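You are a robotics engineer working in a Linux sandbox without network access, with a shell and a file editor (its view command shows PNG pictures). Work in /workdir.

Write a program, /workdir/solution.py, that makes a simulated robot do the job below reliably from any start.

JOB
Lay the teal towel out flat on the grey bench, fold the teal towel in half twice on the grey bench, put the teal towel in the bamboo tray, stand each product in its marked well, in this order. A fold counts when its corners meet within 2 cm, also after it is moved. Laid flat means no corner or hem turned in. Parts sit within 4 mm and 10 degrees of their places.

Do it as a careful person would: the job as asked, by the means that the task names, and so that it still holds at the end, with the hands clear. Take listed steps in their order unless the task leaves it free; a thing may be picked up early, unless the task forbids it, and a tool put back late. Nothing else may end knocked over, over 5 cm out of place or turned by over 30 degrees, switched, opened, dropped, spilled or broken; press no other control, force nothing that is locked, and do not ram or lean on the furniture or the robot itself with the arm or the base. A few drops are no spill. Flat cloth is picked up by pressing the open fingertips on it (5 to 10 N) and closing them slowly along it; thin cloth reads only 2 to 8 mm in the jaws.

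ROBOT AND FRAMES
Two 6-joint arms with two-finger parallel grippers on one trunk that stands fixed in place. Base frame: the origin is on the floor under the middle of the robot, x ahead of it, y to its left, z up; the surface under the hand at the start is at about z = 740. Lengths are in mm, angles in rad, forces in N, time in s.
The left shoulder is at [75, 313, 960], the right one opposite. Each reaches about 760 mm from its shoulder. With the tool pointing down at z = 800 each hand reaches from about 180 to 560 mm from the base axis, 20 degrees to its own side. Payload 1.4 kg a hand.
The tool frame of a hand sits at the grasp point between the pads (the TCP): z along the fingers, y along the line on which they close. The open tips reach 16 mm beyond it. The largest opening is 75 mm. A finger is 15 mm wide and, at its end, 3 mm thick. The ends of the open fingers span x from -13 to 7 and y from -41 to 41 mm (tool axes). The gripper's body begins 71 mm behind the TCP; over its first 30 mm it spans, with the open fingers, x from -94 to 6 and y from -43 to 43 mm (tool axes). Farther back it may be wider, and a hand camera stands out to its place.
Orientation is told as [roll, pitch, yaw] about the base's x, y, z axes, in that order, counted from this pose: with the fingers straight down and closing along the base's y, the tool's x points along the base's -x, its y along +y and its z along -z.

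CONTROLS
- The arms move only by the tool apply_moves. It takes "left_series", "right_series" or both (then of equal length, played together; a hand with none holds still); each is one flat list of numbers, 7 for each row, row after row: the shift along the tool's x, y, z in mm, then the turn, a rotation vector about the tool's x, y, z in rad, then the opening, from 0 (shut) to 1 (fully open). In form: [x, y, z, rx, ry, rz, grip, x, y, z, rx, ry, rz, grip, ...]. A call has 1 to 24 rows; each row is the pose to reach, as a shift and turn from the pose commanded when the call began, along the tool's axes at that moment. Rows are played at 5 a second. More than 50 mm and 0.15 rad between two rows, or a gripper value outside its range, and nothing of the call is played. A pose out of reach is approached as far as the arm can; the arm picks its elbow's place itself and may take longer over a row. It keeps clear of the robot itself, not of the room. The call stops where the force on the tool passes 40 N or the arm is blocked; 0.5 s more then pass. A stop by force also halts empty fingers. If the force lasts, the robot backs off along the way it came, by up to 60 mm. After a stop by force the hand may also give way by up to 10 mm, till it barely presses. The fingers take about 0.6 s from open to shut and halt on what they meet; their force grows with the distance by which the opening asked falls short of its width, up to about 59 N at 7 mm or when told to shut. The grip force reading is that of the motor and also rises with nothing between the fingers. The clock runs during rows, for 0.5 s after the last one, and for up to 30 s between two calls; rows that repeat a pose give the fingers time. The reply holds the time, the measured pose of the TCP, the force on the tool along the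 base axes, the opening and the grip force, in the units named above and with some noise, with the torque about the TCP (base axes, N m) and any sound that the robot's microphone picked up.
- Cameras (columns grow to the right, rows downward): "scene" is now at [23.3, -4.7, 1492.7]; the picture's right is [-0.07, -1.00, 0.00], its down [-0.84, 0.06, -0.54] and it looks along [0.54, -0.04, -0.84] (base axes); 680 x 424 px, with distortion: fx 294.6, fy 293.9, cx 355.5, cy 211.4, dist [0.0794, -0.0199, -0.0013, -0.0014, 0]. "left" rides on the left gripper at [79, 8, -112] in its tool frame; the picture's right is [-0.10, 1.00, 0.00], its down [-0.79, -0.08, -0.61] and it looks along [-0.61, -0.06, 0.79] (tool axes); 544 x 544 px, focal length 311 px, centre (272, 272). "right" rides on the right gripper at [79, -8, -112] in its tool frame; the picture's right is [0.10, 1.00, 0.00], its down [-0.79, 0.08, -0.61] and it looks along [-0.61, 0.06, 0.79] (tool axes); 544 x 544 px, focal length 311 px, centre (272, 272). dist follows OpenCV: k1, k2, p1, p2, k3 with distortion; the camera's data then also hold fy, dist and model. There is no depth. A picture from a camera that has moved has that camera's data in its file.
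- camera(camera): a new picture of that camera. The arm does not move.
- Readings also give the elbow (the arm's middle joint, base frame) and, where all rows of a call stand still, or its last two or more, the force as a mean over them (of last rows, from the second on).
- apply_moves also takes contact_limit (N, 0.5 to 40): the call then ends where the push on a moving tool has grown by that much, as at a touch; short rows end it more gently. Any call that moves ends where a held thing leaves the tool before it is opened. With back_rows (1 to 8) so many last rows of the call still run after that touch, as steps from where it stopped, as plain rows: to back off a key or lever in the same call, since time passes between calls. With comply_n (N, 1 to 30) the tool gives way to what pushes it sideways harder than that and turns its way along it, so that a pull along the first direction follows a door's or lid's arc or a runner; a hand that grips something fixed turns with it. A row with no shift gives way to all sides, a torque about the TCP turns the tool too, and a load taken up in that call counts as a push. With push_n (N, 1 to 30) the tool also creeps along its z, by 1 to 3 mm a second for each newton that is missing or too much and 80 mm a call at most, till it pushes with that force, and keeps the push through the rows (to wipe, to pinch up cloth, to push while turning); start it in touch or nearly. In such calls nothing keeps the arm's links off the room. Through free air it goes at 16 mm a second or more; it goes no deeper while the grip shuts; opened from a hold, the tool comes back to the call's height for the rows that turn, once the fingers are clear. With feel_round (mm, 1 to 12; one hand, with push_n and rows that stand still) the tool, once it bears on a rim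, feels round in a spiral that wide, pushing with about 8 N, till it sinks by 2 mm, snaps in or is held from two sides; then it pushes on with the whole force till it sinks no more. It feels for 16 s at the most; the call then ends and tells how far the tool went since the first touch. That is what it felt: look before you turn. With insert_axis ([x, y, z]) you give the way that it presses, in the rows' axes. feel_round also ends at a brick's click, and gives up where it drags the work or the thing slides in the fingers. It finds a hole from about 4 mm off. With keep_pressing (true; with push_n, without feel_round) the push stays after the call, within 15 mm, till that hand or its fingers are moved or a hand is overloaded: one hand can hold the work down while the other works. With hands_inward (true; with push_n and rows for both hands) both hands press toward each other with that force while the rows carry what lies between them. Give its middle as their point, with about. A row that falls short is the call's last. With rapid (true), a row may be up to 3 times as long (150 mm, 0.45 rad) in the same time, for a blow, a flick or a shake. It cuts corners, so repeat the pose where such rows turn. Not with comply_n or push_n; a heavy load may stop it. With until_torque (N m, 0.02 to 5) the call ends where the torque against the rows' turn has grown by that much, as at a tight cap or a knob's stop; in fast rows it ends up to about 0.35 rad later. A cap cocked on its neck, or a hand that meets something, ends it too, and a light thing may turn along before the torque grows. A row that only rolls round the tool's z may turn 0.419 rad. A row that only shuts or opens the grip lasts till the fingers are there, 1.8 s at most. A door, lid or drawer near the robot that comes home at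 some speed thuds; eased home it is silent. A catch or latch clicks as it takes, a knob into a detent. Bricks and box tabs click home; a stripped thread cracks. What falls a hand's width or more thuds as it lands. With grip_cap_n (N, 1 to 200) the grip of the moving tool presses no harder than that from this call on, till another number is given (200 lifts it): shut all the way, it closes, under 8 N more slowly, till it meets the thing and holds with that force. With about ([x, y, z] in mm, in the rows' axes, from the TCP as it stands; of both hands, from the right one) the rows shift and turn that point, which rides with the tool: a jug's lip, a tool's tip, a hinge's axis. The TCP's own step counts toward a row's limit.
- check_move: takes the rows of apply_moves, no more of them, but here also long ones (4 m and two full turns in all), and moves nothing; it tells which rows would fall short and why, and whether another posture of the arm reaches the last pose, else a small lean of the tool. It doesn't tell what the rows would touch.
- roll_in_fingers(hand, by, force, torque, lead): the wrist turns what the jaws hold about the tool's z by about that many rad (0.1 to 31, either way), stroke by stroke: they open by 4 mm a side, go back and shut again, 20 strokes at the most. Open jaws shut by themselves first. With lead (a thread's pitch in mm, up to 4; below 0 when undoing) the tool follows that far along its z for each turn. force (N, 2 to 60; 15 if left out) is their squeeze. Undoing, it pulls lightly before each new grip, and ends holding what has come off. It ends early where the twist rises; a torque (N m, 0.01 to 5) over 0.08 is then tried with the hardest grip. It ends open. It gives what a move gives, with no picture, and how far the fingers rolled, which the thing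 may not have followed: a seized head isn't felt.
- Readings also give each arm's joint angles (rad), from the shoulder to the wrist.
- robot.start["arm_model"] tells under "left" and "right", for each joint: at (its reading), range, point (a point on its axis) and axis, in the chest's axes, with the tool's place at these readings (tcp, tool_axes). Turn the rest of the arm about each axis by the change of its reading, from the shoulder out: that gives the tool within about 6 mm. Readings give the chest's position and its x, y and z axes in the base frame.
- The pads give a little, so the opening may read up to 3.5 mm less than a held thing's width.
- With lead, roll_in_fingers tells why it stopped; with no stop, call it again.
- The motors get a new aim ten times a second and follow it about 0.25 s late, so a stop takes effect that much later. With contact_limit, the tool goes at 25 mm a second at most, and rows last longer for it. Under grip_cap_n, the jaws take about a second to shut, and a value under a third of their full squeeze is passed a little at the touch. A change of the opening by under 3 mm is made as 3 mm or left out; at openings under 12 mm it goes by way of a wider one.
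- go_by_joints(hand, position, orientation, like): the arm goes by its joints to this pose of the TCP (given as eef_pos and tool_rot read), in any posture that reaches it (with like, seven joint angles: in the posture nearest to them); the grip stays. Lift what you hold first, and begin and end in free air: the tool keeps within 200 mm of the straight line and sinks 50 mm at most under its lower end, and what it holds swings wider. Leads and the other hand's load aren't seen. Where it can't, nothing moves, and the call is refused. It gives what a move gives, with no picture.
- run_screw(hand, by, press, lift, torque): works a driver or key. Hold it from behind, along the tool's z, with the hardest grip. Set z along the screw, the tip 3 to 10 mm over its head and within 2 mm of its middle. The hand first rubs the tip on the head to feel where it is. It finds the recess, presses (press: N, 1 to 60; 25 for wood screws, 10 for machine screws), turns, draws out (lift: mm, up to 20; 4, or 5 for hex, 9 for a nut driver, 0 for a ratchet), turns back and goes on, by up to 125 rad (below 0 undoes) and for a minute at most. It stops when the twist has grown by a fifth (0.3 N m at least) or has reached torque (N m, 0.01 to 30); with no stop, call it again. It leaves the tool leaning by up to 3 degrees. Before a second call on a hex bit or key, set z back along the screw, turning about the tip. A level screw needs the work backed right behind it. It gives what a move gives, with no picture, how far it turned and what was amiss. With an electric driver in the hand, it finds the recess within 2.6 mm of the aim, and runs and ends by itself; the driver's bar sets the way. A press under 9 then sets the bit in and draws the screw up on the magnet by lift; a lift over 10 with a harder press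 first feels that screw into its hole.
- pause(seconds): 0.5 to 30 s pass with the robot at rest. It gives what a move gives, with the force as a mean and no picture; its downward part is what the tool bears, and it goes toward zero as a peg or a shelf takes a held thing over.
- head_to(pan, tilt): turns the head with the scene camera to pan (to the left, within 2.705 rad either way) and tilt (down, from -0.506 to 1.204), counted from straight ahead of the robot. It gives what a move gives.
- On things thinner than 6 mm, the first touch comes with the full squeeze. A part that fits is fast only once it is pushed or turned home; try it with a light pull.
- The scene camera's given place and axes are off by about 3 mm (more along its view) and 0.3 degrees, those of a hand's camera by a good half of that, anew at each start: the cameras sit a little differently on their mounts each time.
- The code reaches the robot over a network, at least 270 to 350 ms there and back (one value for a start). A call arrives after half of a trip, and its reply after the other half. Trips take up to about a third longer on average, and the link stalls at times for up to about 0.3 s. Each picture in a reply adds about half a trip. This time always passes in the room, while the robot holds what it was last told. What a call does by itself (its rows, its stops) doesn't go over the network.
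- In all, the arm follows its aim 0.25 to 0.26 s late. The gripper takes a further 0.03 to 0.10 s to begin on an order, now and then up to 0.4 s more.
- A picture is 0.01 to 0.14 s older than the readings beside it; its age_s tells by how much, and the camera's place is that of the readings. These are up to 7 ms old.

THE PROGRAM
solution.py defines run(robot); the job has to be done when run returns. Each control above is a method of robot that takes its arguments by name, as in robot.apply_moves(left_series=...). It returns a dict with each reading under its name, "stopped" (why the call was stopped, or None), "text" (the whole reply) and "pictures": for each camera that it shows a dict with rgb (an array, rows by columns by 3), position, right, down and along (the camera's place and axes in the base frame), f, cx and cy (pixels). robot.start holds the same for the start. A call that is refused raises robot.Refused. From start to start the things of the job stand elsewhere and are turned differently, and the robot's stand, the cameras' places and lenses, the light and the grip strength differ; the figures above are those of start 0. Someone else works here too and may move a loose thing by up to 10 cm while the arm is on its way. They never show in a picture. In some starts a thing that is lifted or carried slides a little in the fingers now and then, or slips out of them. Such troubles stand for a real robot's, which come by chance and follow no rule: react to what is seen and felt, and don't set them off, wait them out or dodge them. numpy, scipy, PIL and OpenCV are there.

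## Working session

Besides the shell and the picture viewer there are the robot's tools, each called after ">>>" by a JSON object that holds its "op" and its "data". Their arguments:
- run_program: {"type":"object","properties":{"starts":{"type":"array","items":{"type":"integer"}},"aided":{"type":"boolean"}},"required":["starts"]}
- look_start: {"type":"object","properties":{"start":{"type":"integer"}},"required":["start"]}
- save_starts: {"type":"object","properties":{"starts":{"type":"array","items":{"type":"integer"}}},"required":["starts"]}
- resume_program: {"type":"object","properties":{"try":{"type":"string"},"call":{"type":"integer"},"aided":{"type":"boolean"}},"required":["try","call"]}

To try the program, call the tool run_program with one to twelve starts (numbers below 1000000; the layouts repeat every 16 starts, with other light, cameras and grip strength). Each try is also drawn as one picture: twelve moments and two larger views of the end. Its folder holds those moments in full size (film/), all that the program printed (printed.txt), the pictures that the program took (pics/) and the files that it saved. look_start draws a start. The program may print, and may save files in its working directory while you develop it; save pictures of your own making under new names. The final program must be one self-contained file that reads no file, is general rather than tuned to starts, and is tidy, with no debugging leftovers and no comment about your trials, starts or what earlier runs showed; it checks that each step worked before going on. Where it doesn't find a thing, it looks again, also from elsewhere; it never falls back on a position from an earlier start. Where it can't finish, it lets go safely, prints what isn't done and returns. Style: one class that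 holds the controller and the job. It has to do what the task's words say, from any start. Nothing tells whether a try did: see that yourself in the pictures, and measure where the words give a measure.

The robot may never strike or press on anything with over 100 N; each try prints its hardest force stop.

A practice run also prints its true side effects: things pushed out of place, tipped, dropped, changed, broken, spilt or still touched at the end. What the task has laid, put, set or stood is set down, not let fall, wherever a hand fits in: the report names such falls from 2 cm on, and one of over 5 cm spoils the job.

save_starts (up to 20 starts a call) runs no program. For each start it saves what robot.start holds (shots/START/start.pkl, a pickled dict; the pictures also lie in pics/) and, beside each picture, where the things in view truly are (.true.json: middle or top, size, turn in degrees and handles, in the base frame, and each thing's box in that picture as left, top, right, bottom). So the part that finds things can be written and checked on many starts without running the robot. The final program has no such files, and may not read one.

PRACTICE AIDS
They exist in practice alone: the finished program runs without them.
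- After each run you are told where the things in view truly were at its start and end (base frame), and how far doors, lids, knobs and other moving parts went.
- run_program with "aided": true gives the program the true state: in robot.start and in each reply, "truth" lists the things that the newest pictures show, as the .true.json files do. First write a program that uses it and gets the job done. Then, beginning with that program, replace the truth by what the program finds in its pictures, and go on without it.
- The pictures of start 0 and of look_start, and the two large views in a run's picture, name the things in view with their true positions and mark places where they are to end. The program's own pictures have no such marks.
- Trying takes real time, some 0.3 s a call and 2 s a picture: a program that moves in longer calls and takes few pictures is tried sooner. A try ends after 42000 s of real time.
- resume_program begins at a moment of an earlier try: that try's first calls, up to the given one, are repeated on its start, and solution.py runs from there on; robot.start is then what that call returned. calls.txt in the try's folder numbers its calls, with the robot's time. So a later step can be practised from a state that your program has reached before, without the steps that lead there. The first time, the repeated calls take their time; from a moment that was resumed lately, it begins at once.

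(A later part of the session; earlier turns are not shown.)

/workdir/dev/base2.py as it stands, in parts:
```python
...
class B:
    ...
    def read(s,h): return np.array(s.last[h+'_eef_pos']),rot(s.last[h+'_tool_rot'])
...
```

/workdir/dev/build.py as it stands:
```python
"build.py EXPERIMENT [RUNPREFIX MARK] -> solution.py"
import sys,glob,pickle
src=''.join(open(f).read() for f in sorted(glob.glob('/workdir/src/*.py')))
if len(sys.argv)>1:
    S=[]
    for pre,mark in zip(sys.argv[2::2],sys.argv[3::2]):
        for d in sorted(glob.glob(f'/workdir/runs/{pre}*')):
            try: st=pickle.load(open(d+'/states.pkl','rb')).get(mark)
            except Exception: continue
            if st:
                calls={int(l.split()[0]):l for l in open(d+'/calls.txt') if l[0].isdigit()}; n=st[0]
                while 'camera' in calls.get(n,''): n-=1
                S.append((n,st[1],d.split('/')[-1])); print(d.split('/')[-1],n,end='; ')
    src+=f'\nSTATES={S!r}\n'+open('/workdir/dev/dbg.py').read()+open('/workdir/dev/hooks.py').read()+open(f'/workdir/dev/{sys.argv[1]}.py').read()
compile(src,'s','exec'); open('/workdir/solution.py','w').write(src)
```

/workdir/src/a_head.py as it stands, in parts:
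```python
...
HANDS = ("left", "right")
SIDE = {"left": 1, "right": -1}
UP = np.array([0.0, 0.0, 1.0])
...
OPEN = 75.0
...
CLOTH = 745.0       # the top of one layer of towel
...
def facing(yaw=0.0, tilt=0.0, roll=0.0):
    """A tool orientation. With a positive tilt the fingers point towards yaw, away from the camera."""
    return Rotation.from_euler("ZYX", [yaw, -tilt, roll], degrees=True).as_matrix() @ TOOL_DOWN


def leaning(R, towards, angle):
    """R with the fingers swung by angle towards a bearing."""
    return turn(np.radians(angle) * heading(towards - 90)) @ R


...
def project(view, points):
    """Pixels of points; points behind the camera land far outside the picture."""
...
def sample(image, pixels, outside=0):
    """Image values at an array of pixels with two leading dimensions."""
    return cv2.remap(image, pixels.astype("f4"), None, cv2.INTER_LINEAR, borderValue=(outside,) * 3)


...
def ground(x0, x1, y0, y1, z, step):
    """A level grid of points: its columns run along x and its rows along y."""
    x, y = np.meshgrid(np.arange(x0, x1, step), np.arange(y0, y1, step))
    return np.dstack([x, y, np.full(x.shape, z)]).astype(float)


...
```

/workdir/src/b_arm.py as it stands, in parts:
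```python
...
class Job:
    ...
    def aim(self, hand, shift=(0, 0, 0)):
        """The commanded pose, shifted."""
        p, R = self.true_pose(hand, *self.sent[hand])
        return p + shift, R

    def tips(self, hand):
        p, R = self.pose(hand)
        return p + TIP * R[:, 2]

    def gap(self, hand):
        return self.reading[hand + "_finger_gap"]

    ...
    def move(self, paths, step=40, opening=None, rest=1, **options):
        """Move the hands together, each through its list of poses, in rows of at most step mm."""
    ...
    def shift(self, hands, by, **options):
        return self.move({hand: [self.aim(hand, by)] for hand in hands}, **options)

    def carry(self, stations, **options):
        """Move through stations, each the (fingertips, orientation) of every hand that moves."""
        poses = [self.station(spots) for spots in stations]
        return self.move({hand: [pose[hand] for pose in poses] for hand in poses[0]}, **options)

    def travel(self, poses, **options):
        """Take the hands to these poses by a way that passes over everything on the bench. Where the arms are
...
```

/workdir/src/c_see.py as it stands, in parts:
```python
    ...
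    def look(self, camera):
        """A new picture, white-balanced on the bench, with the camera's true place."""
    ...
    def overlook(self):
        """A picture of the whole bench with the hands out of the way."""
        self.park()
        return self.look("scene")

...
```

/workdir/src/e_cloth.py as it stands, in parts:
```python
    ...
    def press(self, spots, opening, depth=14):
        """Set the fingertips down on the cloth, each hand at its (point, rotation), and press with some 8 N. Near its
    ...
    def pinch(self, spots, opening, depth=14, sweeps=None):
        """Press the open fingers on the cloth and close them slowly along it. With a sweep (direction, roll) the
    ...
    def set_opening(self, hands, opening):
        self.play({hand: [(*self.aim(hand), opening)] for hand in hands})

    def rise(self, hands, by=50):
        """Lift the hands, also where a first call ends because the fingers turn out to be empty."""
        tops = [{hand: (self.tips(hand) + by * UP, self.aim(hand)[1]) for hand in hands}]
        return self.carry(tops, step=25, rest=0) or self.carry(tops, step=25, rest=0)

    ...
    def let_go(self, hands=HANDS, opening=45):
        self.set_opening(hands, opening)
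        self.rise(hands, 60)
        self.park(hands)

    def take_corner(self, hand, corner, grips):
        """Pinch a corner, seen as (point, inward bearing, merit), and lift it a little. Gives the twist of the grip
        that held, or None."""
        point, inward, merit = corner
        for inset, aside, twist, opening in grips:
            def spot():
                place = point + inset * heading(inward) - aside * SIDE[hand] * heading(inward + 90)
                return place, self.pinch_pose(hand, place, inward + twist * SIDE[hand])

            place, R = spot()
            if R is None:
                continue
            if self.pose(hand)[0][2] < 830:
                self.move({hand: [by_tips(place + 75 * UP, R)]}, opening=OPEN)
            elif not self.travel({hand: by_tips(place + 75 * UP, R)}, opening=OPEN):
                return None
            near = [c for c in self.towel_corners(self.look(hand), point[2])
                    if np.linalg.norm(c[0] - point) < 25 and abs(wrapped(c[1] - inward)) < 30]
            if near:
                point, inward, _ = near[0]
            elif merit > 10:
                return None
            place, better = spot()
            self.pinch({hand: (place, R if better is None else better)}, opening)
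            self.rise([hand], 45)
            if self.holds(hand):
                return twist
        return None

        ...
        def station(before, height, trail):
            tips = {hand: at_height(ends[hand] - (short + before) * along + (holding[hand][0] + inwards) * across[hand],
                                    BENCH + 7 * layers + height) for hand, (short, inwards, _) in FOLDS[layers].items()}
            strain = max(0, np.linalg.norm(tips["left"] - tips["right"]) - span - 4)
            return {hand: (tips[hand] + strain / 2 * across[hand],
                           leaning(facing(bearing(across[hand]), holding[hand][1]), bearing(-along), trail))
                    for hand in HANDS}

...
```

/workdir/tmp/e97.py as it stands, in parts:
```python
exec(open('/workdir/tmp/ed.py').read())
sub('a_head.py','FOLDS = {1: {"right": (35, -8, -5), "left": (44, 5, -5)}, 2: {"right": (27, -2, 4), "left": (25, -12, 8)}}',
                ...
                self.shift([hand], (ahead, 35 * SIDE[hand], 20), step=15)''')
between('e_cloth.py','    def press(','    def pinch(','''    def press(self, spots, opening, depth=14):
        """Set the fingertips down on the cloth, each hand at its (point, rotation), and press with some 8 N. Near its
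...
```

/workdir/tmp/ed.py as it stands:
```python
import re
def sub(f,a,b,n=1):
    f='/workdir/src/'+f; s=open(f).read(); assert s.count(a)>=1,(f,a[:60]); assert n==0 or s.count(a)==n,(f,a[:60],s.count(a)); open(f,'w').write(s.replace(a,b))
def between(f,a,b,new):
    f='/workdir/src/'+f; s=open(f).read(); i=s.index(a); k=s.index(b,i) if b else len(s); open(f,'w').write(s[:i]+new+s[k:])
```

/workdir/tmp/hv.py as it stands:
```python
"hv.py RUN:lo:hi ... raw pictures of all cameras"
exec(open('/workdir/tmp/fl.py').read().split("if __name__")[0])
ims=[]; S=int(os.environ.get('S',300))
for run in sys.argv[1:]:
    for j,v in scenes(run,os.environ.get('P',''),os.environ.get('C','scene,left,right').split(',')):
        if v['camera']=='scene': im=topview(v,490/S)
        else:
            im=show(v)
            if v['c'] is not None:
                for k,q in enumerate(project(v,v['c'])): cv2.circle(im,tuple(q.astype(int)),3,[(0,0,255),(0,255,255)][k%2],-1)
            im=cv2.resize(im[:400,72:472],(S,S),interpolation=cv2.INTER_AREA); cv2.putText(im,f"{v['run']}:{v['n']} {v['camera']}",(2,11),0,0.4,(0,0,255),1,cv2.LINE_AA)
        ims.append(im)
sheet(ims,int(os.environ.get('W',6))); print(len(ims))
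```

View /workdir/runs/097_start216/film.png

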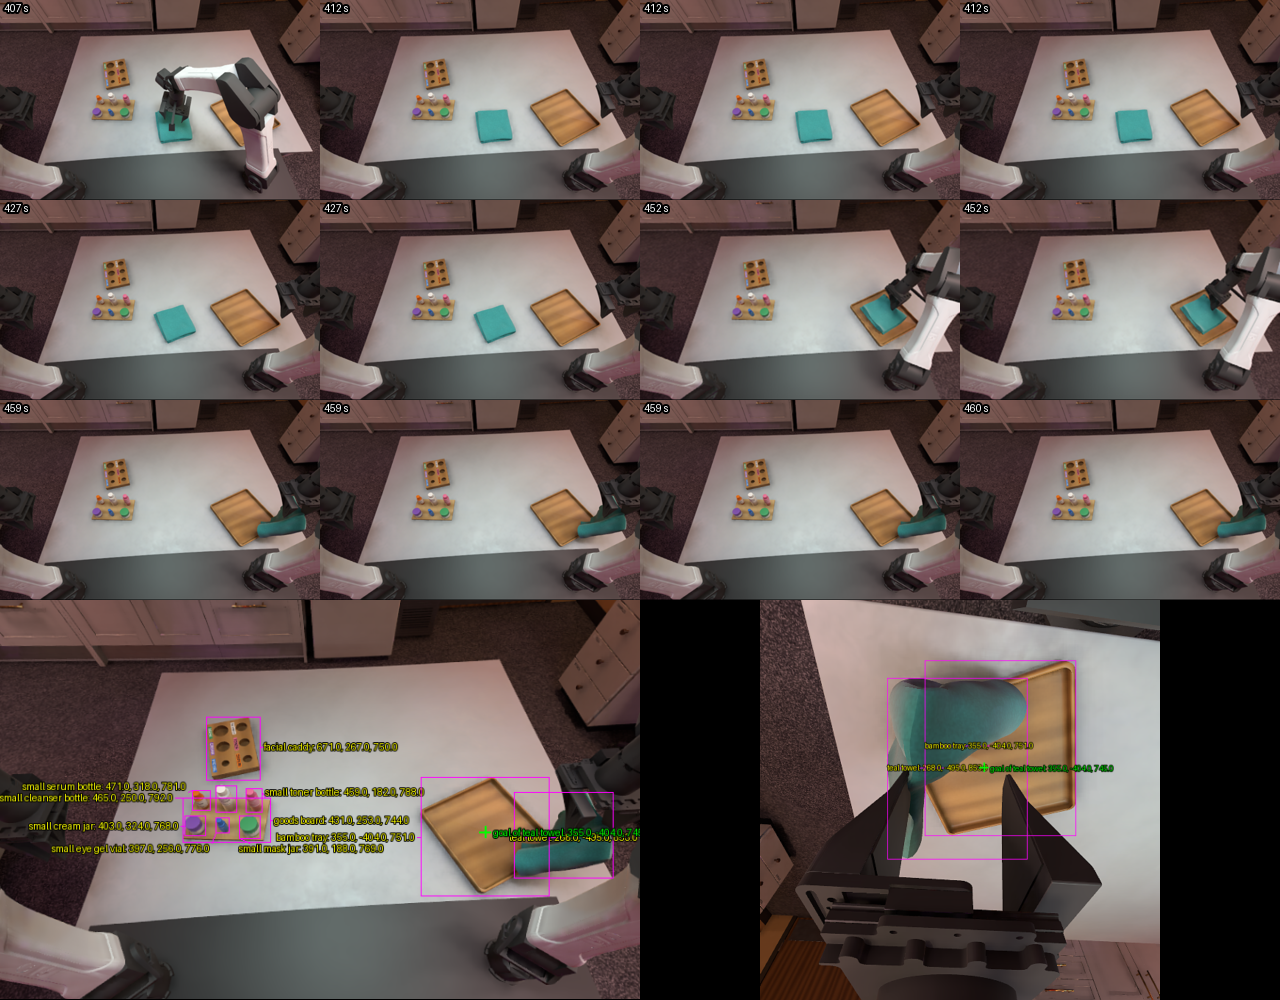

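```bash
cd /workdir && grep -H "cam scene look/overlook" runs/*/out.txt | awk '{ if ($(NF-1)+0>800) print $1,$4,$(NF-1),$NF}' | head -20; grep -H "cam scene look/overlook" runs/*/out.txt | wc -l; grep "pinch/take_edge\|peel" runs/095_start216/out.txt | cut -c1-170; grep -h "pinch/take_edge/put" runs/096*/out.txt | cut -c1-170
```

```text
runs/040_start14/out.txt:13 look/overlook/_run_code 801.0 0.35
runs/040_start14/out.txt:14 look/overlook/lay_flat 801.0 0.35
runs/040_start15/out.txt:13 look/overlook/_run_code 801.0 0.35
runs/040_start15/out.txt:14 look/overlook/lay_flat 801.0 0.35
runs/040_start27/out.txt:13 look/overlook/_run_code 801.0 0.35
runs/040_start27/out.txt:14 look/overlook/lay_flat 801.0 0.35
runs/040_start28/out.txt:13 look/overlook/_run_code 801.0 0.35
runs/040_start28/out.txt:14 look/overlook/lay_flat 801.0 0.35
runs/040_start30/out.txt:13 look/overlook/_run_code 801.0 0.35
runs/040_start30/out.txt:14 look/overlook/lay_flat 801.0 0.35
runs/040_start31/out.txt:13 look/overlook/_run_code 801.0 0.35
runs/040_start31/out.txt:14 look/overlook/lay_flat 801.0 0.35
runs/042_start28/out.txt:13 look/overlook/_run_code 801.0 0.35
runs/042_start28/out.txt:14 look/overlook/lay_flat 801.0 0.35
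runs/042_start31/out.txt:13 look/overlook/_run_code 801.0 0.35
runs/042_start31/out.txt:14 look/overlook/lay_flat 801.0 0.35
runs/042_start32/out.txt:13 look/overlook/_run_code 801.0 0.35
runs/042_start32/out.txt:14 look/overlook/lay_flat 801.0 0.35
runs/042_start33/out.txt:13 look/overlook/_run_code 801.0 0.35
runs/042_start33/out.txt:14 look/overlook/lay_flat 801.0 0.35
3588
192 433.6 press/pinch/take_edge r tips [ 349.8 -126.5  776.6] err [-3.2 -0.3  4.6] [-0.2 -0.  -0.1] F [0.1, 0.5, 1.7] gap 59.6
193 435.7 press/pinch/take_edge r tips [ 352.6 -125.9  749.6] err [-3.5 -0.1  9.6] [-0.2  0.5 -0.1] F [-2.4, -0.7, 4.2] gap 59.8
194 439.4 pinch/take_edge/put_in_tray r tips [349.2 -98.3 753.5] err [ 2.1  1.8 13.9] [ 1.3  0.2 -0.8] F [-4.7, -2.7, 6.1] gap 9.4
195 442.1 carry/peel/take_edge r tips [345.2 -86.9 779. ] err [-1.1  3.6  3.6] [ 1.3  0.1 -0.2] F [-5.4, -6.8, 0.9] gap 8.5
112 258.1 pinch/take_edge/put_in_tray r tips [382.1 -81.9 755. ] err [ 9.7  4.4 15.2] [ 2.8 -1.3 -0.3] F [-0.2, -2.7, 6.6] gap 8.5
147 369.4 pinch/take_edge/put_in_tray r tips [318.3 -90.2 751.5] err [ 7.2  6.3 11.6] [ 3.6 -0.4  0.1] F [-1.2, -2.4, 8.4] gap 9.0
126 316.9 pinch/take_edge/put_in_tray r tips [417.2 -77.2 755.3] err [ 8.6  7.4 15.4] [ 2.7 -1.9  0.2] F [-0.2, -0.1, 3.7] gap 10.5
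134 314.1 pinch/take_edge/put_in_tray r tips [333.1 -85.6 749.8] err [ 2.8  4.3 10.1] [ 1.8  0.1 -0. ] F [-1.6, -2.0, 2.5] gap 10.1
239 565.1 pinch/take_edge/put_in_tray r tips [ 418.7 -121.9  753.2] err [ 6.   5.4 13.5] [ 1.9 -1.4  0.4] F [-6.2, -1.9, 7.0] gap 9.0
113 272.8 pinch/take_edge/put_in_tray r tips [321.4 -89.5 750.7] err [ 6.1  3.9 11. ] [ 2.1 -0.7 -0.1] F [0.2, -2.1, 5.2] gap 11.2
148 361.0 pinch/take_edge/put_in_tray r tips [434.7 -81.8 752.3] err [ 6.5  3.1 12.6] [ 1.4 -2.   0.1] F [-0.9, -0.7, 3.9] gap 10.8
164 378.1 pinch/take_edge/put_in_tray r tips [330.8 -83.4 752. ] err [ 8.1  4.8 12.2] [ 2.2 -1.5  0.2] F [-1.5, -1.1, 4.8] gap 8.3
132 293.8 pinch/take_edge/put_in_tray r tips [324.2 -93.5 752.7] err [ 1.1  6.  12.9] [ 2.8  1.  -0.3] F [-0.8, -2.7, 6.4] gap 10.8
287 703.3 pinch/take_edge/put_in_tray r tips [ 375.9 -148.6  749.8] err [ 1.5  0.5 10.2] [ 1.  -0.4 -0.2] F [-0.5, -2.0, 4.3] gap 9.0
```

```bash
cd /workdir && grep -H "cam scene look/overlook" runs/*/out.txt | awk '{ if ($(NF-1)+0>815) print $1,$4,$(NF-1),$NF}' | awk -F: '!s[$1]++' | head -20; grep -c "set_opening/let_go" runs/0[6-9]*/out.txt | awk -F: '{s+=$2} END {print s}';  grep -c "let_go/put_in" runs/0[6-9]*/out.txt | awk -F: '{s+=$2} END {print s}'; ls runs/097_start216/film | head -20
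```

```text
runs/062_start19/out.txt:167 look/overlook/lay_flat 818.0 0.22
runs/067_start100/out.txt:179 look/overlook/lay_flat 833.0 0.32
runs/067_start105/out.txt:69 look/overlook/lay_flat 822.0 0.28
runs/097_start216/out.txt:201 look/overlook/survey 961.0 0.13
1665
75
00_407s.png
01_412s.png
02_412s.png
03_412s.png
04_427s.png
05_427s.png
06_452s.png
07_452s.png
08_459s.png
09_459s.png
10_459s.png
11_460s.png
```

```bash
cd /workdir && tail -5 runs/097_start216/calls.txt | cut -c1-100; cat > tmp/e98.py <<'EOF'
exec(open('/workdir/tmp/ed.py').read())
sub('e_cloth.py','''    def take_corner(self''','''    def snagged(self, view, hand):
        """Whether the towel hangs from a parked hand."""
        below = self.tips(hand) + ground(-50, 51, -50, 51, -50, 10)
        red, green, blue = np.moveaxis(sample(view["rgb"], project(view, below)), -1, 0)
        return ((green > 1.3 * red + 0.03) & (blue > 0.75 * green) & (blue < 1.2 * green)).mean() > 0.15

    def unhook(self, hand):
        """Lay a towel that hangs from an open finger down, hold it with the other hand and draw the finger out."""
        other, side = HANDS[hand == "left"], SIDE[hand]
        self.carry([{hand: (np.array([380, self.lane + y * side, z]), leaning(facing(), -90 * side, 25))}
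                    for y, z in ((250, 1000), (-70, 1000), (-40, 880), (60, 775))], step=30, opening=OPEN)
        pin = np.array([380, self.lane - 25 * side, CLOTH + 10]), leaning(facing(), 90 * side, 25)
        if self.travel(self.station({other: (pin[0] + 60 * UP, pin[1])}), opening=30):
            self.press({other: pin}, 30, 28)
        self.rise([hand], 160)
        self.let_go()

    def take_corner(self''')
EOF
python3 tmp/e98.py; cat > dev/x37.py <<'EOF'
def main(j,s):
    v=j.overlook(); print([j.snagged(v,h) for h in HANDS]); rise=j.rise
    def r(*a): j.look('scene'); x=rise(*a); j.look('right'); return x
    j.rise=r
    j.unhook('right'); v=j.overlook(); print([j.snagged(v,h) for h in HANDS])
EOF
python3 dev/build.py x37 097_start216 tw201
```

```text
198 453.6 s apply_moves
199 455.1 s apply_moves
200 458.3 s apply_moves
201 458.6 s camera
202 459.4 s camera
097_start216 200; 
```

>>> {"op": "resume_program", "data": {"try": "097_start216", "call": 200, "aided": true}}

```text
start 216: the program ran to its end; ended at 487 s after 15 calls; force stops 0; side effects: facial teal towel is still touched; picture: runs/098_start216/film.png
truly, at the start (base frame, mm): teal towel middle [404.0, 1.0, 758.0], its own corners [[280.0, -23.0, 743.0], [403.0, -98.0, 743.0], [526.0, -28.0, 743.0], [370.0, 110.0, 743.0]], 35% lying open; grey bench top [600.0, -55.0, 740.0], turned -90.0 degrees; facial tray top [355.0, -404.0, 745.0], turned -66.0 degrees; facial caddy middle [671.0, 267.0, 750.0], turned -168.0 degrees; small cleanser bottle middle [465.0, 250.0, 792.0], turned -95.0 degrees; small toner bottle middle [459.0, 182.0, 788.0], turned -95.0 degrees; small serum bottle middle [471.0, 318.0, 781.0], turned -95.0 degrees; small mask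 jar middle [391.0, 188.0, 769.0], turned -95.0 degrees; small cream jar middle [403.0, 324.0, 768.0], turned -95.0 degrees; small eye gel vial middle [397.0, 256.0, 776.0], turned -95.0 degrees; goods board middle [431.0, 253.0, 744.0], turned -95.0 degrees; bamboo tray middle [355.0, -404.0, 751.0], turned -66.0 degrees
truly, at the end (base frame, mm): teal towel middle [265.0, -455.0, 838.0], its own corners [[301.0, -518.0, 803.0], [279.0, -382.0, 748.0], [207.0, -318.0, 774.0], [314.0, -528.0, 810.0]], 17% lying open; grey bench top [600.0, -55.0, 740.0], turned -90.0 degrees; facial tray top [355.0, -404.0, 745.0], turned -66.0 degrees; facial caddy middle [671.0, 267.0, 750.0], turned -168.0 degrees; small cleanser bottle middle [465.0, 250.0, 792.0], turned -95.0 degrees; small toner bottle middle [459.0, 182.0, 788.0], turned -95.0 degrees; small serum bottle middle [471.0, 318.0, 781.0], turned -95.0 degrees; small mask jar middle [391.0, 188.0, 769.0], turned -95.0 degrees; small cream jar middle [403.0, 324.0, 768.0], turned -95.0 degrees; small eye gel vial middle [397.0, 256.0, 776.0], turned -95.0 degrees; bamboo tray middle [355.0, -404.0, 751.0], turned -66.0 degrees; goods board middle [431.0, 253.0, 744.0], turned -95.0 degrees
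[np.False_, np.True_]
[np.False_, np.True_]
```

```bash
cd /workdir; cut -c1-180 runs/098_start216/out.txt | head -30
```

```text
RESUME 097_start216 0.0999999999999659 ['stopped', 'text', 'clock', 'left_eef_pos', 'left_tool_rot', 'left_contact_force', 'left_mean force', 'left_wrist_torque']
201 cam scene look/overlook/_run_code [[313, -553, 801], [308, -489, 748], [318, -480, 748], [313, -504, 797]] 961.0 0.13
202 464.5 carry/unhook r tips [377.7 -40.8 861.5] err [-2.3 -0.6  2.6] [-0.7  0.  -0.1] F [4.0, 2.1, 2.8] gap 75.0
203 466.3 carry/unhook r tips [ 379.5 -120.   780.5] err [-0.6  0.1  5.5] [-0.4 -0.1 -0.2] F [-0.1, 0.0, 1.3] gap 75.0
204 471.4 carry/travel/unhook l tips [377.3 -35.7 816. ] err [-2.6 -0.8  1. ] [0.2 0.1 0. ] F [0.8, 0.9, 0.8] gap 29.9
205 472.9 press/unhook l tips [377.3 -35.5 770.6] err [-2.8 -0.5  1.6] [ 0.  -0.2  0.1] F [-0.4, 0.7, 2.0] gap 29.9
206 475.2 press/unhook l tips [379.2 -44.5 756.8] err [-3.3 -9.2 29.4] [-3.4  0.8 -0.4] F [-1.7, 2.7, 11.2] gap 29.9
207 cam scene look/r/unhook [[417, -70, 743], [335, -74, 743], [300, -54, 745], [438, -61, 743]] 801.0 0.24
208 478.1 carry/rise/r r tips [ 375.5 -119.3  939.3] err [-3.6  0.8 -1. ] [-0.   0.3  0.1] F [-2.9, 0.3, -2.6] gap 75.0
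209 cam right look/r/unhook [[416, -150, 774], [350, -142, 749], [276, -106, 743], [429, -164, 779]] 935.0 0.16
210 479.8 set_opening/let_go/unhook l tips [385.9 -52.  751.7] err [  3.  -16.3  24.1] [-4.7 -0.7 -0.5] F [0.3, -1.2, 8.0] gap 44.4
210 479.8 set_opening/let_go/unhook r tips [ 375.8 -119.3  939. ] err [-3.3  0.8 -1.2] [-0.2  0.3  0.1] F [-0.7, 0.1, -1.5] gap 45.1
211 cam scene look/r/let_go [[415, -142, 781], [349, -142, 749], [276, -106, 743], [426, -158, 785]] 941.0 0.16
212 481.9 carry/rise/r l tips [380.1 -49.  805.7] err [-5.5  2.9 -6. ] [ 0.1  0.7 -0.3] F [-2.0, 2.3, -1.4] gap 44.9
212 481.9 carry/rise/r r tips [ 374.6 -120.2  997.9] err [-1.1 -0.8 -1.1] [-0.1  0.2  0.1] F [-2.9, -0.3, -4.2] gap 45.1
213 cam right look/r/let_go [[414, -147, 841], [333, -184, 743], [285, -108, 743], [424, -164, 845]] 1000.0 0.15
214 486.6 carry/travel/park l tips [260.7 471.5 943.8] err [ 0.7  1.4 -0.2] [ 0.2  0.1 -0.3] F [-0.6, -0.4, -0.7] gap 44.9
214 486.6 carry/travel/park r tips [ 259.  -468.5  948.5] err [-1.1  1.5  4.5] [ 0.3 -0.3  0. ] F [0.5, 0.5, -0.4] gap 45.1
215 cam scene look/overlook/_run_code [[301, -519, 804], [279, -382, 748], [207, -318, 774], [313, -531, 811]] 963.0 0.17
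```

View /workdir/runs/098_start216/film.png

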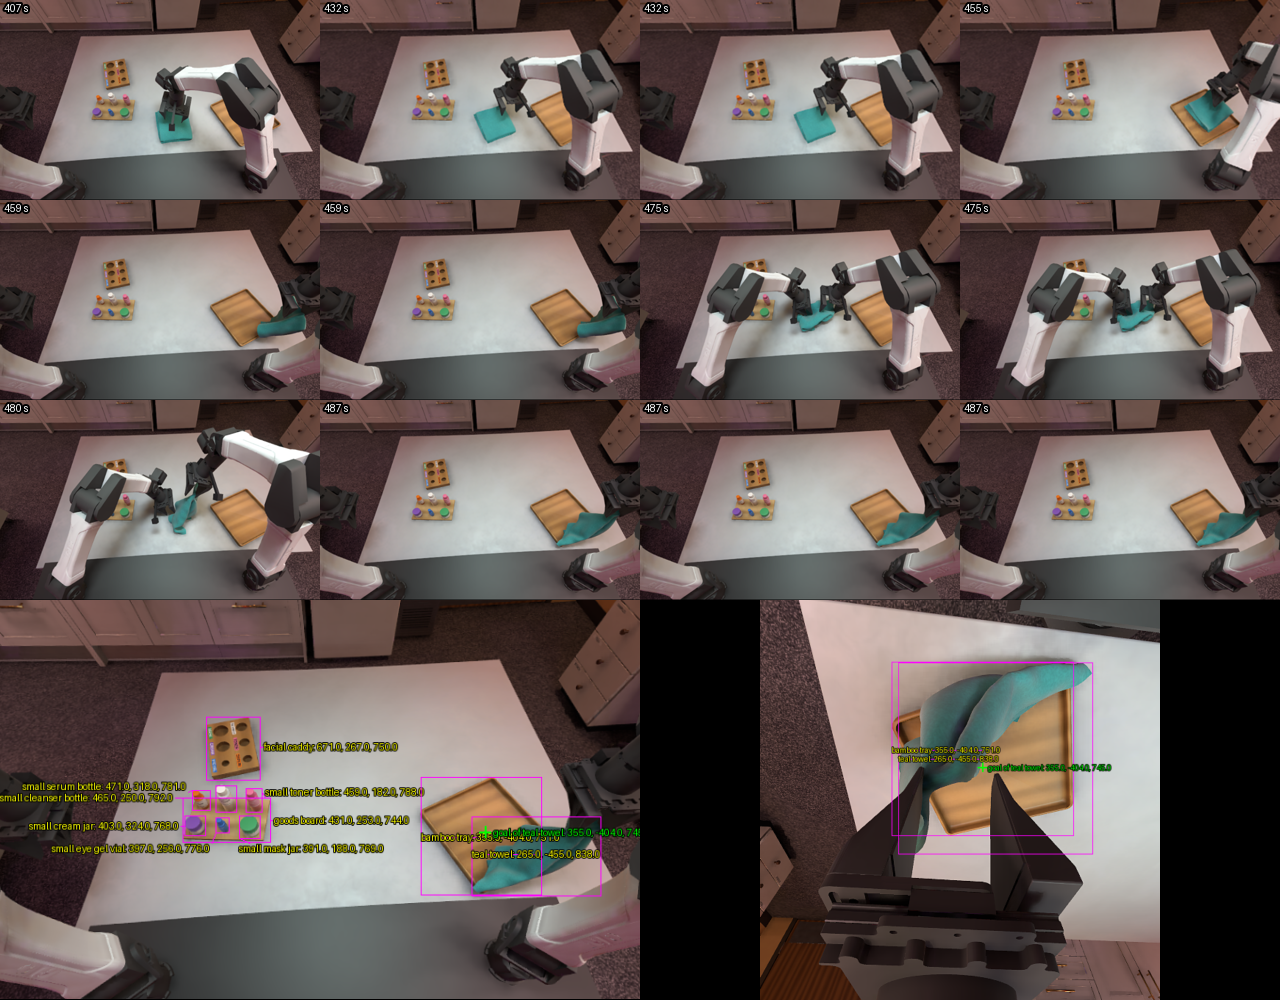

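```bash
cd /workdir && python3 - <<'EOF'
exec(open('/workdir/tmp/ed.py').read())
between('e_cloth.py','        pin = np.array([380','    def take_corner(self','''        pin, R = np.array([380, self.lane - 20 * side, CLOTH]), facing(90 * side, 15)
        if self.travel(self.station({other: (pin + 70 * UP, R)}), opening=60):
            self.pinch({other: (pin, R)}, 60)
            self.shift([hand], (0, 90 * side, 170), step=15)
        self.let_go()

''')
EOF
cat > dev/x37.py <<'EOF'
def main(j,s):
    j.overlook(); j.unhook('right'); v=j.overlook(); print([j.snagged(v,h) for h in HANDS])
EOF
python3 dev/build.py x37 097_start216 tw201
```

```text
097_start216 200; 
```

>>> {"op": "resume_program", "data": {"try": "097_start216", "call": 200, "aided": true}}

```text
start 216: the program ran to its end; ended at 496 s after 12 calls; force stops 0; side effects: facial teal towel is still touched; picture: runs/099_start216/film.png
truly, at the start (base frame, mm): teal towel middle [404.0, 1.0, 758.0], its own corners [[280.0, -23.0, 743.0], [403.0, -98.0, 743.0], [526.0, -28.0, 743.0], [370.0, 110.0, 743.0]], 35% lying open; grey bench top [600.0, -55.0, 740.0], turned -90.0 degrees; facial tray top [355.0, -404.0, 745.0], turned -66.0 degrees; facial caddy middle [671.0, 267.0, 750.0], turned -168.0 degrees; small cleanser bottle middle [465.0, 250.0, 792.0], turned -95.0 degrees; small toner bottle middle [459.0, 182.0, 788.0], turned -95.0 degrees; small serum bottle middle [471.0, 318.0, 781.0], turned -95.0 degrees; small mask jar middle [391.0, 188.0, 769.0], turned -95.0 degrees; small cream jar middle [403.0, 324.0, 768.0], turned -95.0 degrees; small eye gel vial middle [397.0, 256.0, 776.0], turned -95.0 degrees; goods board middle [431.0, 253.0, 744.0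], turned -95.0 degrees; bamboo tray middle [355.0, -404.0, 751.0], turned -66.0 degrees
truly, at the end (base frame, mm): teal towel middle [273.0, -451.0, 837.0], its own corners [[306.0, -538.0, 802.0], [232.0, -331.0, 768.0], [325.0, -333.0, 748.0], [294.0, -521.0, 799.0]], 22% lying open; grey bench top [600.0, -55.0, 740.0], turned -90.0 degrees; facial tray top [355.0, -404.0, 745.0], turned -66.0 degrees; facial caddy middle [671.0, 267.0, 750.0], turned -168.0 degrees; small cleanser bottle middle [465.0, 250.0, 792.0], turned -95.0 degrees; small toner bottle middle [459.0, 182.0, 788.0], turned -95.0 degrees; small serum bottle middle [471.0, 318.0, 781.0], turned -95.0 degrees; small mask jar middle [391.0, 188.0, 769.0], turned -95.0 degrees; small cream jar middle [403.0, 324.0, 768.0], turned -95.0 degrees; small eye gel vial middle [397.0, 256.0, 776.0], turned -95.0 degrees; bamboo tray middle [355.0, -404.0, 751.0], turned -66.0 degrees; goods board middle [431.0, 253.0, 744.0], turned -95.0 degrees
[np.False_, np.True_]
```

```bash
cd /workdir; cut -c1-180 runs/099_start216/out.txt | head -30
```

```text
RESUME 097_start216 0.0999999999999659 ['stopped', 'text', 'clock', 'left_eef_pos', 'left_tool_rot', 'left_contact_force', 'left_mean force', 'left_wrist_torque']
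201 cam scene look/overlook/_run_code [[313, -553, 801], [308, -489, 748], [318, -480, 748], [313, -504, 797]] 961.0 0.13
202 464.5 carry/unhook r tips [377.1 -40.2 861.2] err [-2.8 -0.1  2.3] [-0.4  0.3  0. ] F [8.3, 4.0, 0.8] gap 75.0
203 466.4 carry/unhook r tips [ 379.7 -119.6  780.2] err [-0.4  0.5  5.2] [-0.  -0.2 -0.1] F [0.1, 0.3, 2.0] gap 75.0
204 471.6 carry/travel/unhook l tips [377.2 -41.  816.9] err [-2.7 -1.   1.9] [0.1 0.2 0.2] F [1.1, 0.5, 0.9] gap 60.0
205 473.1 press/pinch/unhook l tips [386.1 -53.4 783.2] err [  5.5 -12.6  24. ] [-3.  -2.2 -0.3] F [-1.9, 2.2, 7.6] gap 59.8
206 474.9 press/pinch/unhook l tips [390.9 -61.5 766.7] err [ 15.9 -33.1  35.1] [-7.1 -4.6 -1.3] F [-0.3, -1.1, 10.1] gap 60.0
207 483.4 pinch/unhook/_run_code l tips [392.7 -59.  764.2] err [ 17.7 -30.4  33.1] [-7.4 -4.5 -0.4] F [0.5, 0.7, 8.7] gap 7.6
208 487.1 shift/unhook r tips [ 384.8 -188.1  923.4] err [  5.2  21.2 -21.9] [2.8 0.4 1.9] F [2.7, 8.3, -13.0] gap 74.8
209 488.5 set_opening/let_go/unhook l tips [381.8 -54.5 744.1] err [  7.4 -26.1  13.1] [-6.9 -2.  -0.9] F [-0.8, -1.9, 2.1] gap 44.6
209 488.5 set_opening/let_go/unhook r tips [ 382.  -206.6  945.3] err [1.8 3.2 0.2] [ 0.8 -0.6 -0.1] F [-0.1, 1.2, -1.1] gap 44.9
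210 490.2 carry/rise/let_go l tips [376.1 -49.4 795.2] err [-5.3  5.  -8.9] [ 0.3  1.1 -0.4] F [3.7, -3.2, -2.5] gap 44.6
210 490.2 carry/rise/let_go r tips [ 380.4 -206.9 1006.1] err [-1.5 -0.2  0.8] [-0.2  0.2  0.4] F [-6.7, 0.9, -5.6] gap 44.9
211 495.1 carry/travel/park l tips [257.3 468.2 944. ] err [-2.7 -1.8  0. ] [ 0.2  0.1 -0.4] F [-1.6, -1.9, -0.2] gap 44.6
211 495.1 carry/travel/park r tips [ 259.1 -468.9  946. ] err [-0.9  1.   2. ] [0.4 0.1 0.1] F [1.1, -0.2, 0.8] gap 44.9
212 cam scene look/overlook/_run_code [[305, -540, 802], [232, -331, 768], [325, -333, 748], [294, -522, 798]] 957.0 0.22
```

```bash
cd /workdir && cat > dev/x37.py <<'EOF'
def main(j,s):
    j.overlook(); j.let_go=lambda *a:0; j.unhook('right')
    for k in range(5):
        j.move({'right':[j.aim('right',(0,-15,30))],'left':[j.aim('left',(0,10,0))]},step=15); j.look('right'); print(j.reading['right_contact_force'],j.gap('left'),s.truth['teal towel']['top_z'])
EOF
python3 dev/build.py x37 097_start216 tw201
```

```text
097_start216 200; 
```

>>> {"op": "resume_program", "data": {"try": "097_start216", "call": 200, "aided": true}}

```text
start 216: the program ran to its end; ended at 498 s after 18 calls; force stops 0; side effects: facial teal towel is still touched; picture: runs/100_start216/film.png
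truly, at the start (base frame, mm): teal towel middle [404.0, 1.0, 758.0], its own corners [[280.0, -23.0, 743.0], [403.0, -98.0, 743.0], [526.0, -28.0, 743.0], [370.0, 110.0, 743.0]], 35% lying open; grey bench top [600.0, -55.0, 740.0], turned -90.0 degrees; facial tray top [355.0, -404.0, 745.0], turned -66.0 degrees; facial caddy middle [671.0, 267.0, 750.0], turned -168.0 degrees; small cleanser bottle middle [465.0, 250.0, 792.0], turned -95.0 degrees; small toner bottle middle [459.0, 182.0, 788.0], turned -95.0 degrees; small serum bottle middle [471.0, 318.0, 781.0], turned -95.0 degrees; small mask jar middle [391.0, 188.0, 769.0], turned -95.0 degrees; small cream jar middle [403.0, 324.0, 768.0], turned -95.0 degrees; small eye gel vial middle [397.0, 256.0, 776.0], turned -95.0 degrees; goods board middle [431.0, 253.0, 744.0], turned -95.0 degrees; bamboo tray middle [355.0, -404.0, 751.0], turned -66.0 degrees
truly, at the end (base frame, mm): teal towel middle [389.0, -203.0, 851.0], its own corners [[438.0, -267.0, 820.0], [319.0, -218.0, 744.0], [302.0, -126.0, 743.0], [438.0, -202.0, 826.0]], 20% lying open; grey bench top [600.0, -55.0, 740.0], turned -90.0 degrees; facial tray top [355.0, -404.0, 745.0], turned -66.0 degrees; facial caddy middle [671.0, 267.0, 750.0], turned -168.0 degrees; small cleanser bottle middle [465.0, 250.0, 792.0], turned -95.0 degrees; small toner bottle middle [459.0, 182.0, 788.0], turned -95.0 degrees; small serum bottle middle [471.0, 318.0, 781.0], turned -95.0 degrees; small mask jar middle [391.0, 188.0, 769.0], turned -95.0 degrees; small cream jar middle [403.0, 324.0, 768.0], turned -95.0 degrees; small eye gel vial middle [397.0, 256.0, 776.0], turned -95.0 degrees; bamboo tray middle [355.0, -404.0, 751.0],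 turned -66.0 degrees; goods board middle [431.0, 253.0, 744.0], turned -95.0 degrees
[-0.7, 10.8, -12.7] 4.4 953.0
[-8.0, 13.8, -19.0] 4.4 976.0
[4.0, 11.8, -12.9] 4.4 977.0
[0.0, 12.2, -15.3] 4.4 977.0
[13.2, 10.4, -9.6] 4.4 979.0
```

```bash
cd /workdir && C=right python3 tmp/hv.py 100_216:205:230; ls -t tmp/*.png | head -1
```

```text
5
tmp/a.png
```

View /workdir/tmp/a.png

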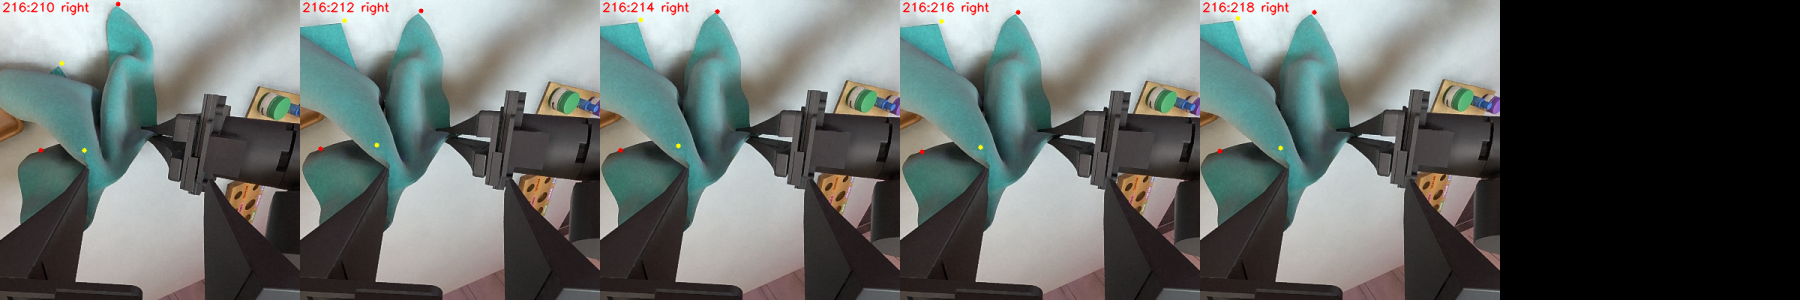

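```bash
cd /workdir && cat > dev/x37.py <<'EOF'
def main(j,s):
    j.overlook(); j.let_go=lambda *a:0; j.unhook('right')
    def show(t): j.look('right'); print(t,j.reading['right_contact_force'],j.gap('left'),s.truth['teal towel']['top_z'])
    p=j.tips('right')+(0,-25,30)
    for R in (facing(-80),facing(-80,0,30),facing(0,0,-45),facing(100),facing(130,0,-30),facing(0,0,45)):
        j.carry([{'right':(p,R)}],step=15); show('t')
    j.set_opening(['right'],0); j.set_opening(['right'],75); show('sq')
EOF
python3 dev/build.py x37 097_start216 tw201
```

```text
097_start216 200; 
```

>>> {"op": "resume_program", "data": {"try": "097_start216", "call": 200, "aided": true}}

```text
start 216: the program ran to its end; ended at 510 s after 23 calls; force stops 1, the hardest at 87 N; side effects: facial teal towel is still touched; picture: runs/101_start216/film.png
truly, at the start (base frame, mm): teal towel middle [404.0, 1.0, 758.0], its own corners [[280.0, -23.0, 743.0], [403.0, -98.0, 743.0], [526.0, -28.0, 743.0], [370.0, 110.0, 743.0]], 35% lying open; grey bench top [600.0, -55.0, 740.0], turned -90.0 degrees; facial tray top [355.0, -404.0, 745.0], turned -66.0 degrees; facial caddy middle [671.0, 267.0, 750.0], turned -168.0 degrees; small cleanser bottle middle [465.0, 250.0, 792.0], turned -95.0 degrees; small toner bottle middle [459.0, 182.0, 788.0], turned -95.0 degrees; small serum bottle middle [471.0, 318.0, 781.0], turned -95.0 degrees; small mask jar middle [391.0, 188.0, 769.0], turned -95.0 degrees; small cream jar middle [403.0, 324.0, 768.0], turned -95.0 degrees; small eye gel vial middle [397.0, 256.0, 776.0], turned -95.0 degrees; goods board middle [431.0, 253.0, 744.0], turned -95.0 degrees; bamboo tray middle [355.0, -404.0, 751.0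], turned -66.0 degrees
truly, at the end (base frame, mm): teal towel middle [371.0, -142.0, 762.0], its own corners [[422.0, -255.0, 770.0], [340.0, -169.0, 746.0], [285.0, -111.0, 743.0], [443.0, -112.0, 752.0]], 26% lying open; grey bench top [600.0, -55.0, 740.0], turned -90.0 degrees; facial tray top [355.0, -404.0, 745.0], turned -66.0 degrees; facial caddy middle [671.0, 267.0, 750.0], turned -168.0 degrees; small cleanser bottle middle [465.0, 250.0, 792.0], turned -95.0 degrees; small toner bottle middle [459.0, 182.0, 788.0], turned -95.0 degrees; small serum bottle middle [471.0, 318.0, 781.0], turned -95.0 degrees; small mask jar middle [391.0, 188.0, 769.0], turned -95.0 degrees; small cream jar middle [403.0, 324.0, 768.0], turned -95.0 degrees; small eye gel vial middle [397.0, 256.0, 776.0], turned -95.0 degrees; bamboo tray middle [355.0, -404.0, 751.0], turned -66.0 degrees; goods board middle [431.0, 253.0, 744.0], turned -95.0 degrees
t [0.4, 5.0, -15.5] 4.8 943.0
t [6.2, 7.4, -13.2] 4.8 931.0
t [6.3, -12.9, -8.3] 4.8 941.0
t [16.4, -11.1, -7.6] 5.1 945.0
t [20.3, -6.8, -6.2] 5.3 946.0
t [-1.0, -0.6, 0.2] 4.6 805.0
sq [-2.2, -0.5, -0.8] 4.6 805.0
```

```bash
cd /workdir && grep -B2 -A2 ">>" runs/101_start216/out.txt | cut -c1-200; cat > dev/x37.py <<'EOF'
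def main(j,s):
    j.overlook(); j.let_go=lambda *a:0; j.unhook('right')
    def show(t): j.look('right'); print(t,j.reading['right_contact_force'],j.gap('left'),s.truth['teal towel']['top_z'])
    p=j.tips('right')+(0,-25,30)
    for d,R in ((0,facing(0,0,45)),(25,facing(0,0,70)),(50,facing(0,0,45)),(80,facing(0,0,45))):
        j.carry([{'right':(p+(0,-d,0),R)}],step=8); show('t')
EOF
python3 dev/build.py x37 097_start216 tw201
```

```text
212 cam right look/show/_run_code [[350, -248, 769], [341, -179, 747], [294, -131, 743], [397, -205, 775]] 931.0 0.16
213 498.9 carry/_run_code r tips [ 420.5 -182.5  927.2] err [ 36.9  27.4 -26.2] [ 20.1 -13.9 -16.5] F [6.3, -12.9, -8.3] gap 68.8
     >> ['the left forearm leant on something, up to 25 N']
214 cam right look/show/_run_code [[388, -259, 769], [339, -180, 747], [294, -134, 743], [443, -170, 772]] 941.0 0.2
215 501.1 carry/_run_code r tips [ 433.9 -190.7  929.6] err [ 43.9  27.8 -28.4] [  7.1 -38.3 -99.2] F [16.4, -11.1, -7.6] gap 68.3
     >> ['right hand out of reach, approached as far as the arm can: row 4 (row 4: the arm would meet the other arm; short by 1.0 mm and 0.175 rad)', 'the left forearm leant on something, up to 31 N',
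216 cam right look/show/_run_code [[434, -274, 773], [340, -181, 748], [303, -154, 743], [459, -170, 778]] 945.0 0.21
217 502.9 carry/_run_code r tips [ 431.8 -193.8  930.2] err [ 47.9  29.8 -25.7] [  30.4   -4.6 -120. ] F [20.3, -6.8, -6.2] gap 67.4
     >> ['right hand out of reach, approached as far as the arm can: row 1 (row 1: the arm would meet the other arm; short by 3.0 mm and 0.122 rad)', 'the left forearm leant on something, up to 30 N',
218 cam right look/show/_run_code [[436, -273, 774], [340, -181, 749], [304, -159, 743], [458, -170, 780]] 946.0 0.21
219 505.7 carry/_run_code r tips [ 373.7 -218.5  960.1] err [-9.   6.5  9.4] [-48.   -4.3  17.5] F [-1.0, -0.6, 0.2] gap 75.0
     >> ['right hand out of reach, approached as far as the arm can: row 6 (row 6: joint 4 at its end (1 is at the shoulder); short by 5.0 mm and 0.105 rad)', 'the left forearm leant on something, up 
220 cam right look/show/_run_code [[422, -255, 770], [340, -169, 746], [285, -111, 743], [443, -112, 752]] 805.0 0.26
221 507.7 set_opening/_run_code/_run_module_as_main r tips [ 373.4 -218.8  960.3] err [-0.3 -0.3  0.2] [ 0.   0.1 -0.1] F [-0.9, -0.1, 0.2] gap 0.0
     >> ['hardest press of base, trunk or arm so far: 31 N']
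222 509.1 set_opening/_run_code/_run_module_as_main r tips [ 373.1 -219.1  959.7] err [-0.5 -0.6 -0.3] [-0.   0.2 -0. ] F [-2.2, -0.5, -0.8] gap 75.0
     >> ['hardest press of base, trunk or arm so far: 31 N']
223 cam right look/show/_run_code [[422, -255, 770], [340, -169, 746], [285, -111, 743], [443, -112, 752]] 805.0 0.26
097_start216 200; 
```

>>> {"op": "resume_program", "data": {"try": "097_start216", "call": 200, "aided": true}}

```text
start 216: the program ran to its end; ended at 493 s after 16 calls; force stops 0; side effects: facial teal towel is still touched; picture: runs/102_start216/film.png
truly, at the start (base frame, mm): teal towel middle [404.0, 1.0, 758.0], its own corners [[280.0, -23.0, 743.0], [403.0, -98.0, 743.0], [526.0, -28.0, 743.0], [370.0, 110.0, 743.0]], 35% lying open; grey bench top [600.0, -55.0, 740.0], turned -90.0 degrees; facial tray top [355.0, -404.0, 745.0], turned -66.0 degrees; facial caddy middle [671.0, 267.0, 750.0], turned -168.0 degrees; small cleanser bottle middle [465.0, 250.0, 792.0], turned -95.0 degrees; small toner bottle middle [459.0, 182.0, 788.0], turned -95.0 degrees; small serum bottle middle [471.0, 318.0, 781.0], turned -95.0 degrees; small mask jar middle [391.0, 188.0, 769.0], turned -95.0 degrees; small cream jar middle [403.0, 324.0, 768.0], turned -95.0 degrees; small eye gel vial middle [397.0, 256.0, 776.0], turned -95.0 degrees; goods board middle [431.0, 253.0, 744.0], turned -95.0 degrees; bamboo tray middle [355.0, -404.0, 751.0], turned -66.0 degrees
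truly, at the end (base frame, mm): teal towel middle [391.0, -222.0, 816.0], its own corners [[431.0, -294.0, 765.0], [362.0, -215.0, 745.0], [299.0, -151.0, 743.0], [442.0, -223.0, 780.0]], 19% lying open; grey bench top [600.0, -55.0, 740.0], turned -90.0 degrees; facial tray top [355.0, -404.0, 745.0], turned -66.0 degrees; facial caddy middle [671.0, 267.0, 750.0], turned -168.0 degrees; small cleanser bottle middle [465.0, 250.0, 792.0], turned -95.0 degrees; small toner bottle middle [459.0, 182.0, 788.0], turned -95.0 degrees; small serum bottle middle [471.0, 318.0, 781.0], turned -95.0 degrees; small mask jar middle [391.0, 188.0, 769.0], turned -95.0 degrees; small cream jar middle [403.0, 324.0, 768.0], turned -95.0 degrees; small eye gel vial middle [397.0, 256.0, 776.0], turned -95.0 degrees; bamboo tray middle [355.0, -404.0, 751.0], turned -66.0 degrees; goods board middle [431.0, 253.0, 744.0], turned -95.0 degrees
t [-9.0, 12.6, -15.7] 4.8 917.0
t [2.5, 10.5, -10.8] 4.8 902.0
t [0.4, 12.0, -11.8] 4.8 919.0
t [0.9, 15.4, -12.7] 4.8 923.0
```

```bash
cd /workdir && grep -B1 "leant\|struck\|rammed" runs/0[6-9]*/out.txt | grep -v '^--' | sed 's/err.*//; s/.*\(the [a-z]* [a-z ]*leant[^N]*N\).*/   \1/' | cut -c1-120 | paste - - | head -40; grep -h ">>" runs/0[89]*/out.txt | sed 's/[0-9.]\+/N/g' | sort | uniq -c | sort -rn | cut -c1-200 | head -30
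```

```text
runs/064_start80/out.txt-45 102.8 press/pinch/take_edge r tips [ 266.3 -178.   789.8] 	   the left forearm leant on something, up to 5 N
runs/076_start183/out.txt-217 562.9 carry/travel/take_corner l tips [503.8 -94.6 824.9] 	   the left wrist leant on something, up to 4 N
runs/086_start214/out.txt-66 149.6 carry/travel/take_edge r tips [ 497.7 -168.4  901.4] 	   the left forearm leant on something, up to 6 N
runs/086_start214/out.txt-72 158.5 carry/travel/take_edge r tips [ 462.9 -183.7  904.2] 	   the right forearm leant on something, up to 5 N
runs/086_start214/out.txt-206 452.8 carry/travel/take_edge r tips [ 466.7 -229.7  895.6] 	   the left forearm leant on something, up to 6 N
runs/086_start214/out.txt-207 454.6 shift/travel/take_edge l tips [ 290.9 -151.2  918.4] 	   the left forearm leant on something, up to 5 N
     63      >> ['stopped in row N (right hand): the held thing left the tool; the commanded pose is now the measured one']
     47      >> ['stopped in row N (left hand): the held thing left the tool; the commanded pose is now the measured one']
     33      >> ['left hand out of reach, approached as far as the arm can: row N (row N: the arm would meet the other arm; short by N mm and N rad)']
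     15      >> ['stopped in row N (right hand): the force on the tool passed its limit at N N (the readings are from after the stop); the commanded pose is now the measured one']
     13      >> ["left hand out of reach, approached as far as the arm can: row N (row N: the arm would meet the robot's body; short by N mm and N rad)"]
     12      >> ['left hand out of reach, approached as far as the arm can: row N (row N: the arm would meet the other arm; short by N mm and N rad)', 'right hand out of reach, approached as far as th
     11      >> ['stopped in row N (left hand): the arm was blocked (arm near the other arm); the commanded pose is now the measured one']
      8      >> ["right hand out of reach, approached as far as the arm can: row N (row N: the arm would meet the robot's body; short by N mm and N rad)"]
      5      >> ['right hand out of reach, approached as far as the arm can: row N (row N: the arm would meet the other arm; short by N mm and N rad)']
      5      >> ['left hand out of reach, approached as far as the arm can: row N (row N: the arm would meet the other arm; short by N mm and N rad)', 'right hand out of reach, approached as far as th
      2      >> ['right hand out of reach, approached as far as the arm can: row N (row N: joint N at its end (N is at the shoulder); short by N mm and N rad)']
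      2      >> ['left hand out of reach, approached as far as the arm can: row N (row N: the arm would meet the other arm; short by N mm and N rad)', 'right hand out of reach, approached as far as th
      1      >> ['the left forearm leant on something, up to N N']
      1      >> ['left hand out of reach, approached as far as the arm can: row N (row N: the arm would meet the other arm; short by N mm and N rad)', 'right hand out of reach, approached as far as th
      1      >> ['left hand out of reach, approached as far as the arm can: row N (row N: joint N at its end (N is at the shoulder); short by N mm and N rad)']
      1      >> ["left hand out of reach, approached as far as the arm can: row N (row N: the arm can't take that pose from this posture; short by N mm and N rad)"]
```

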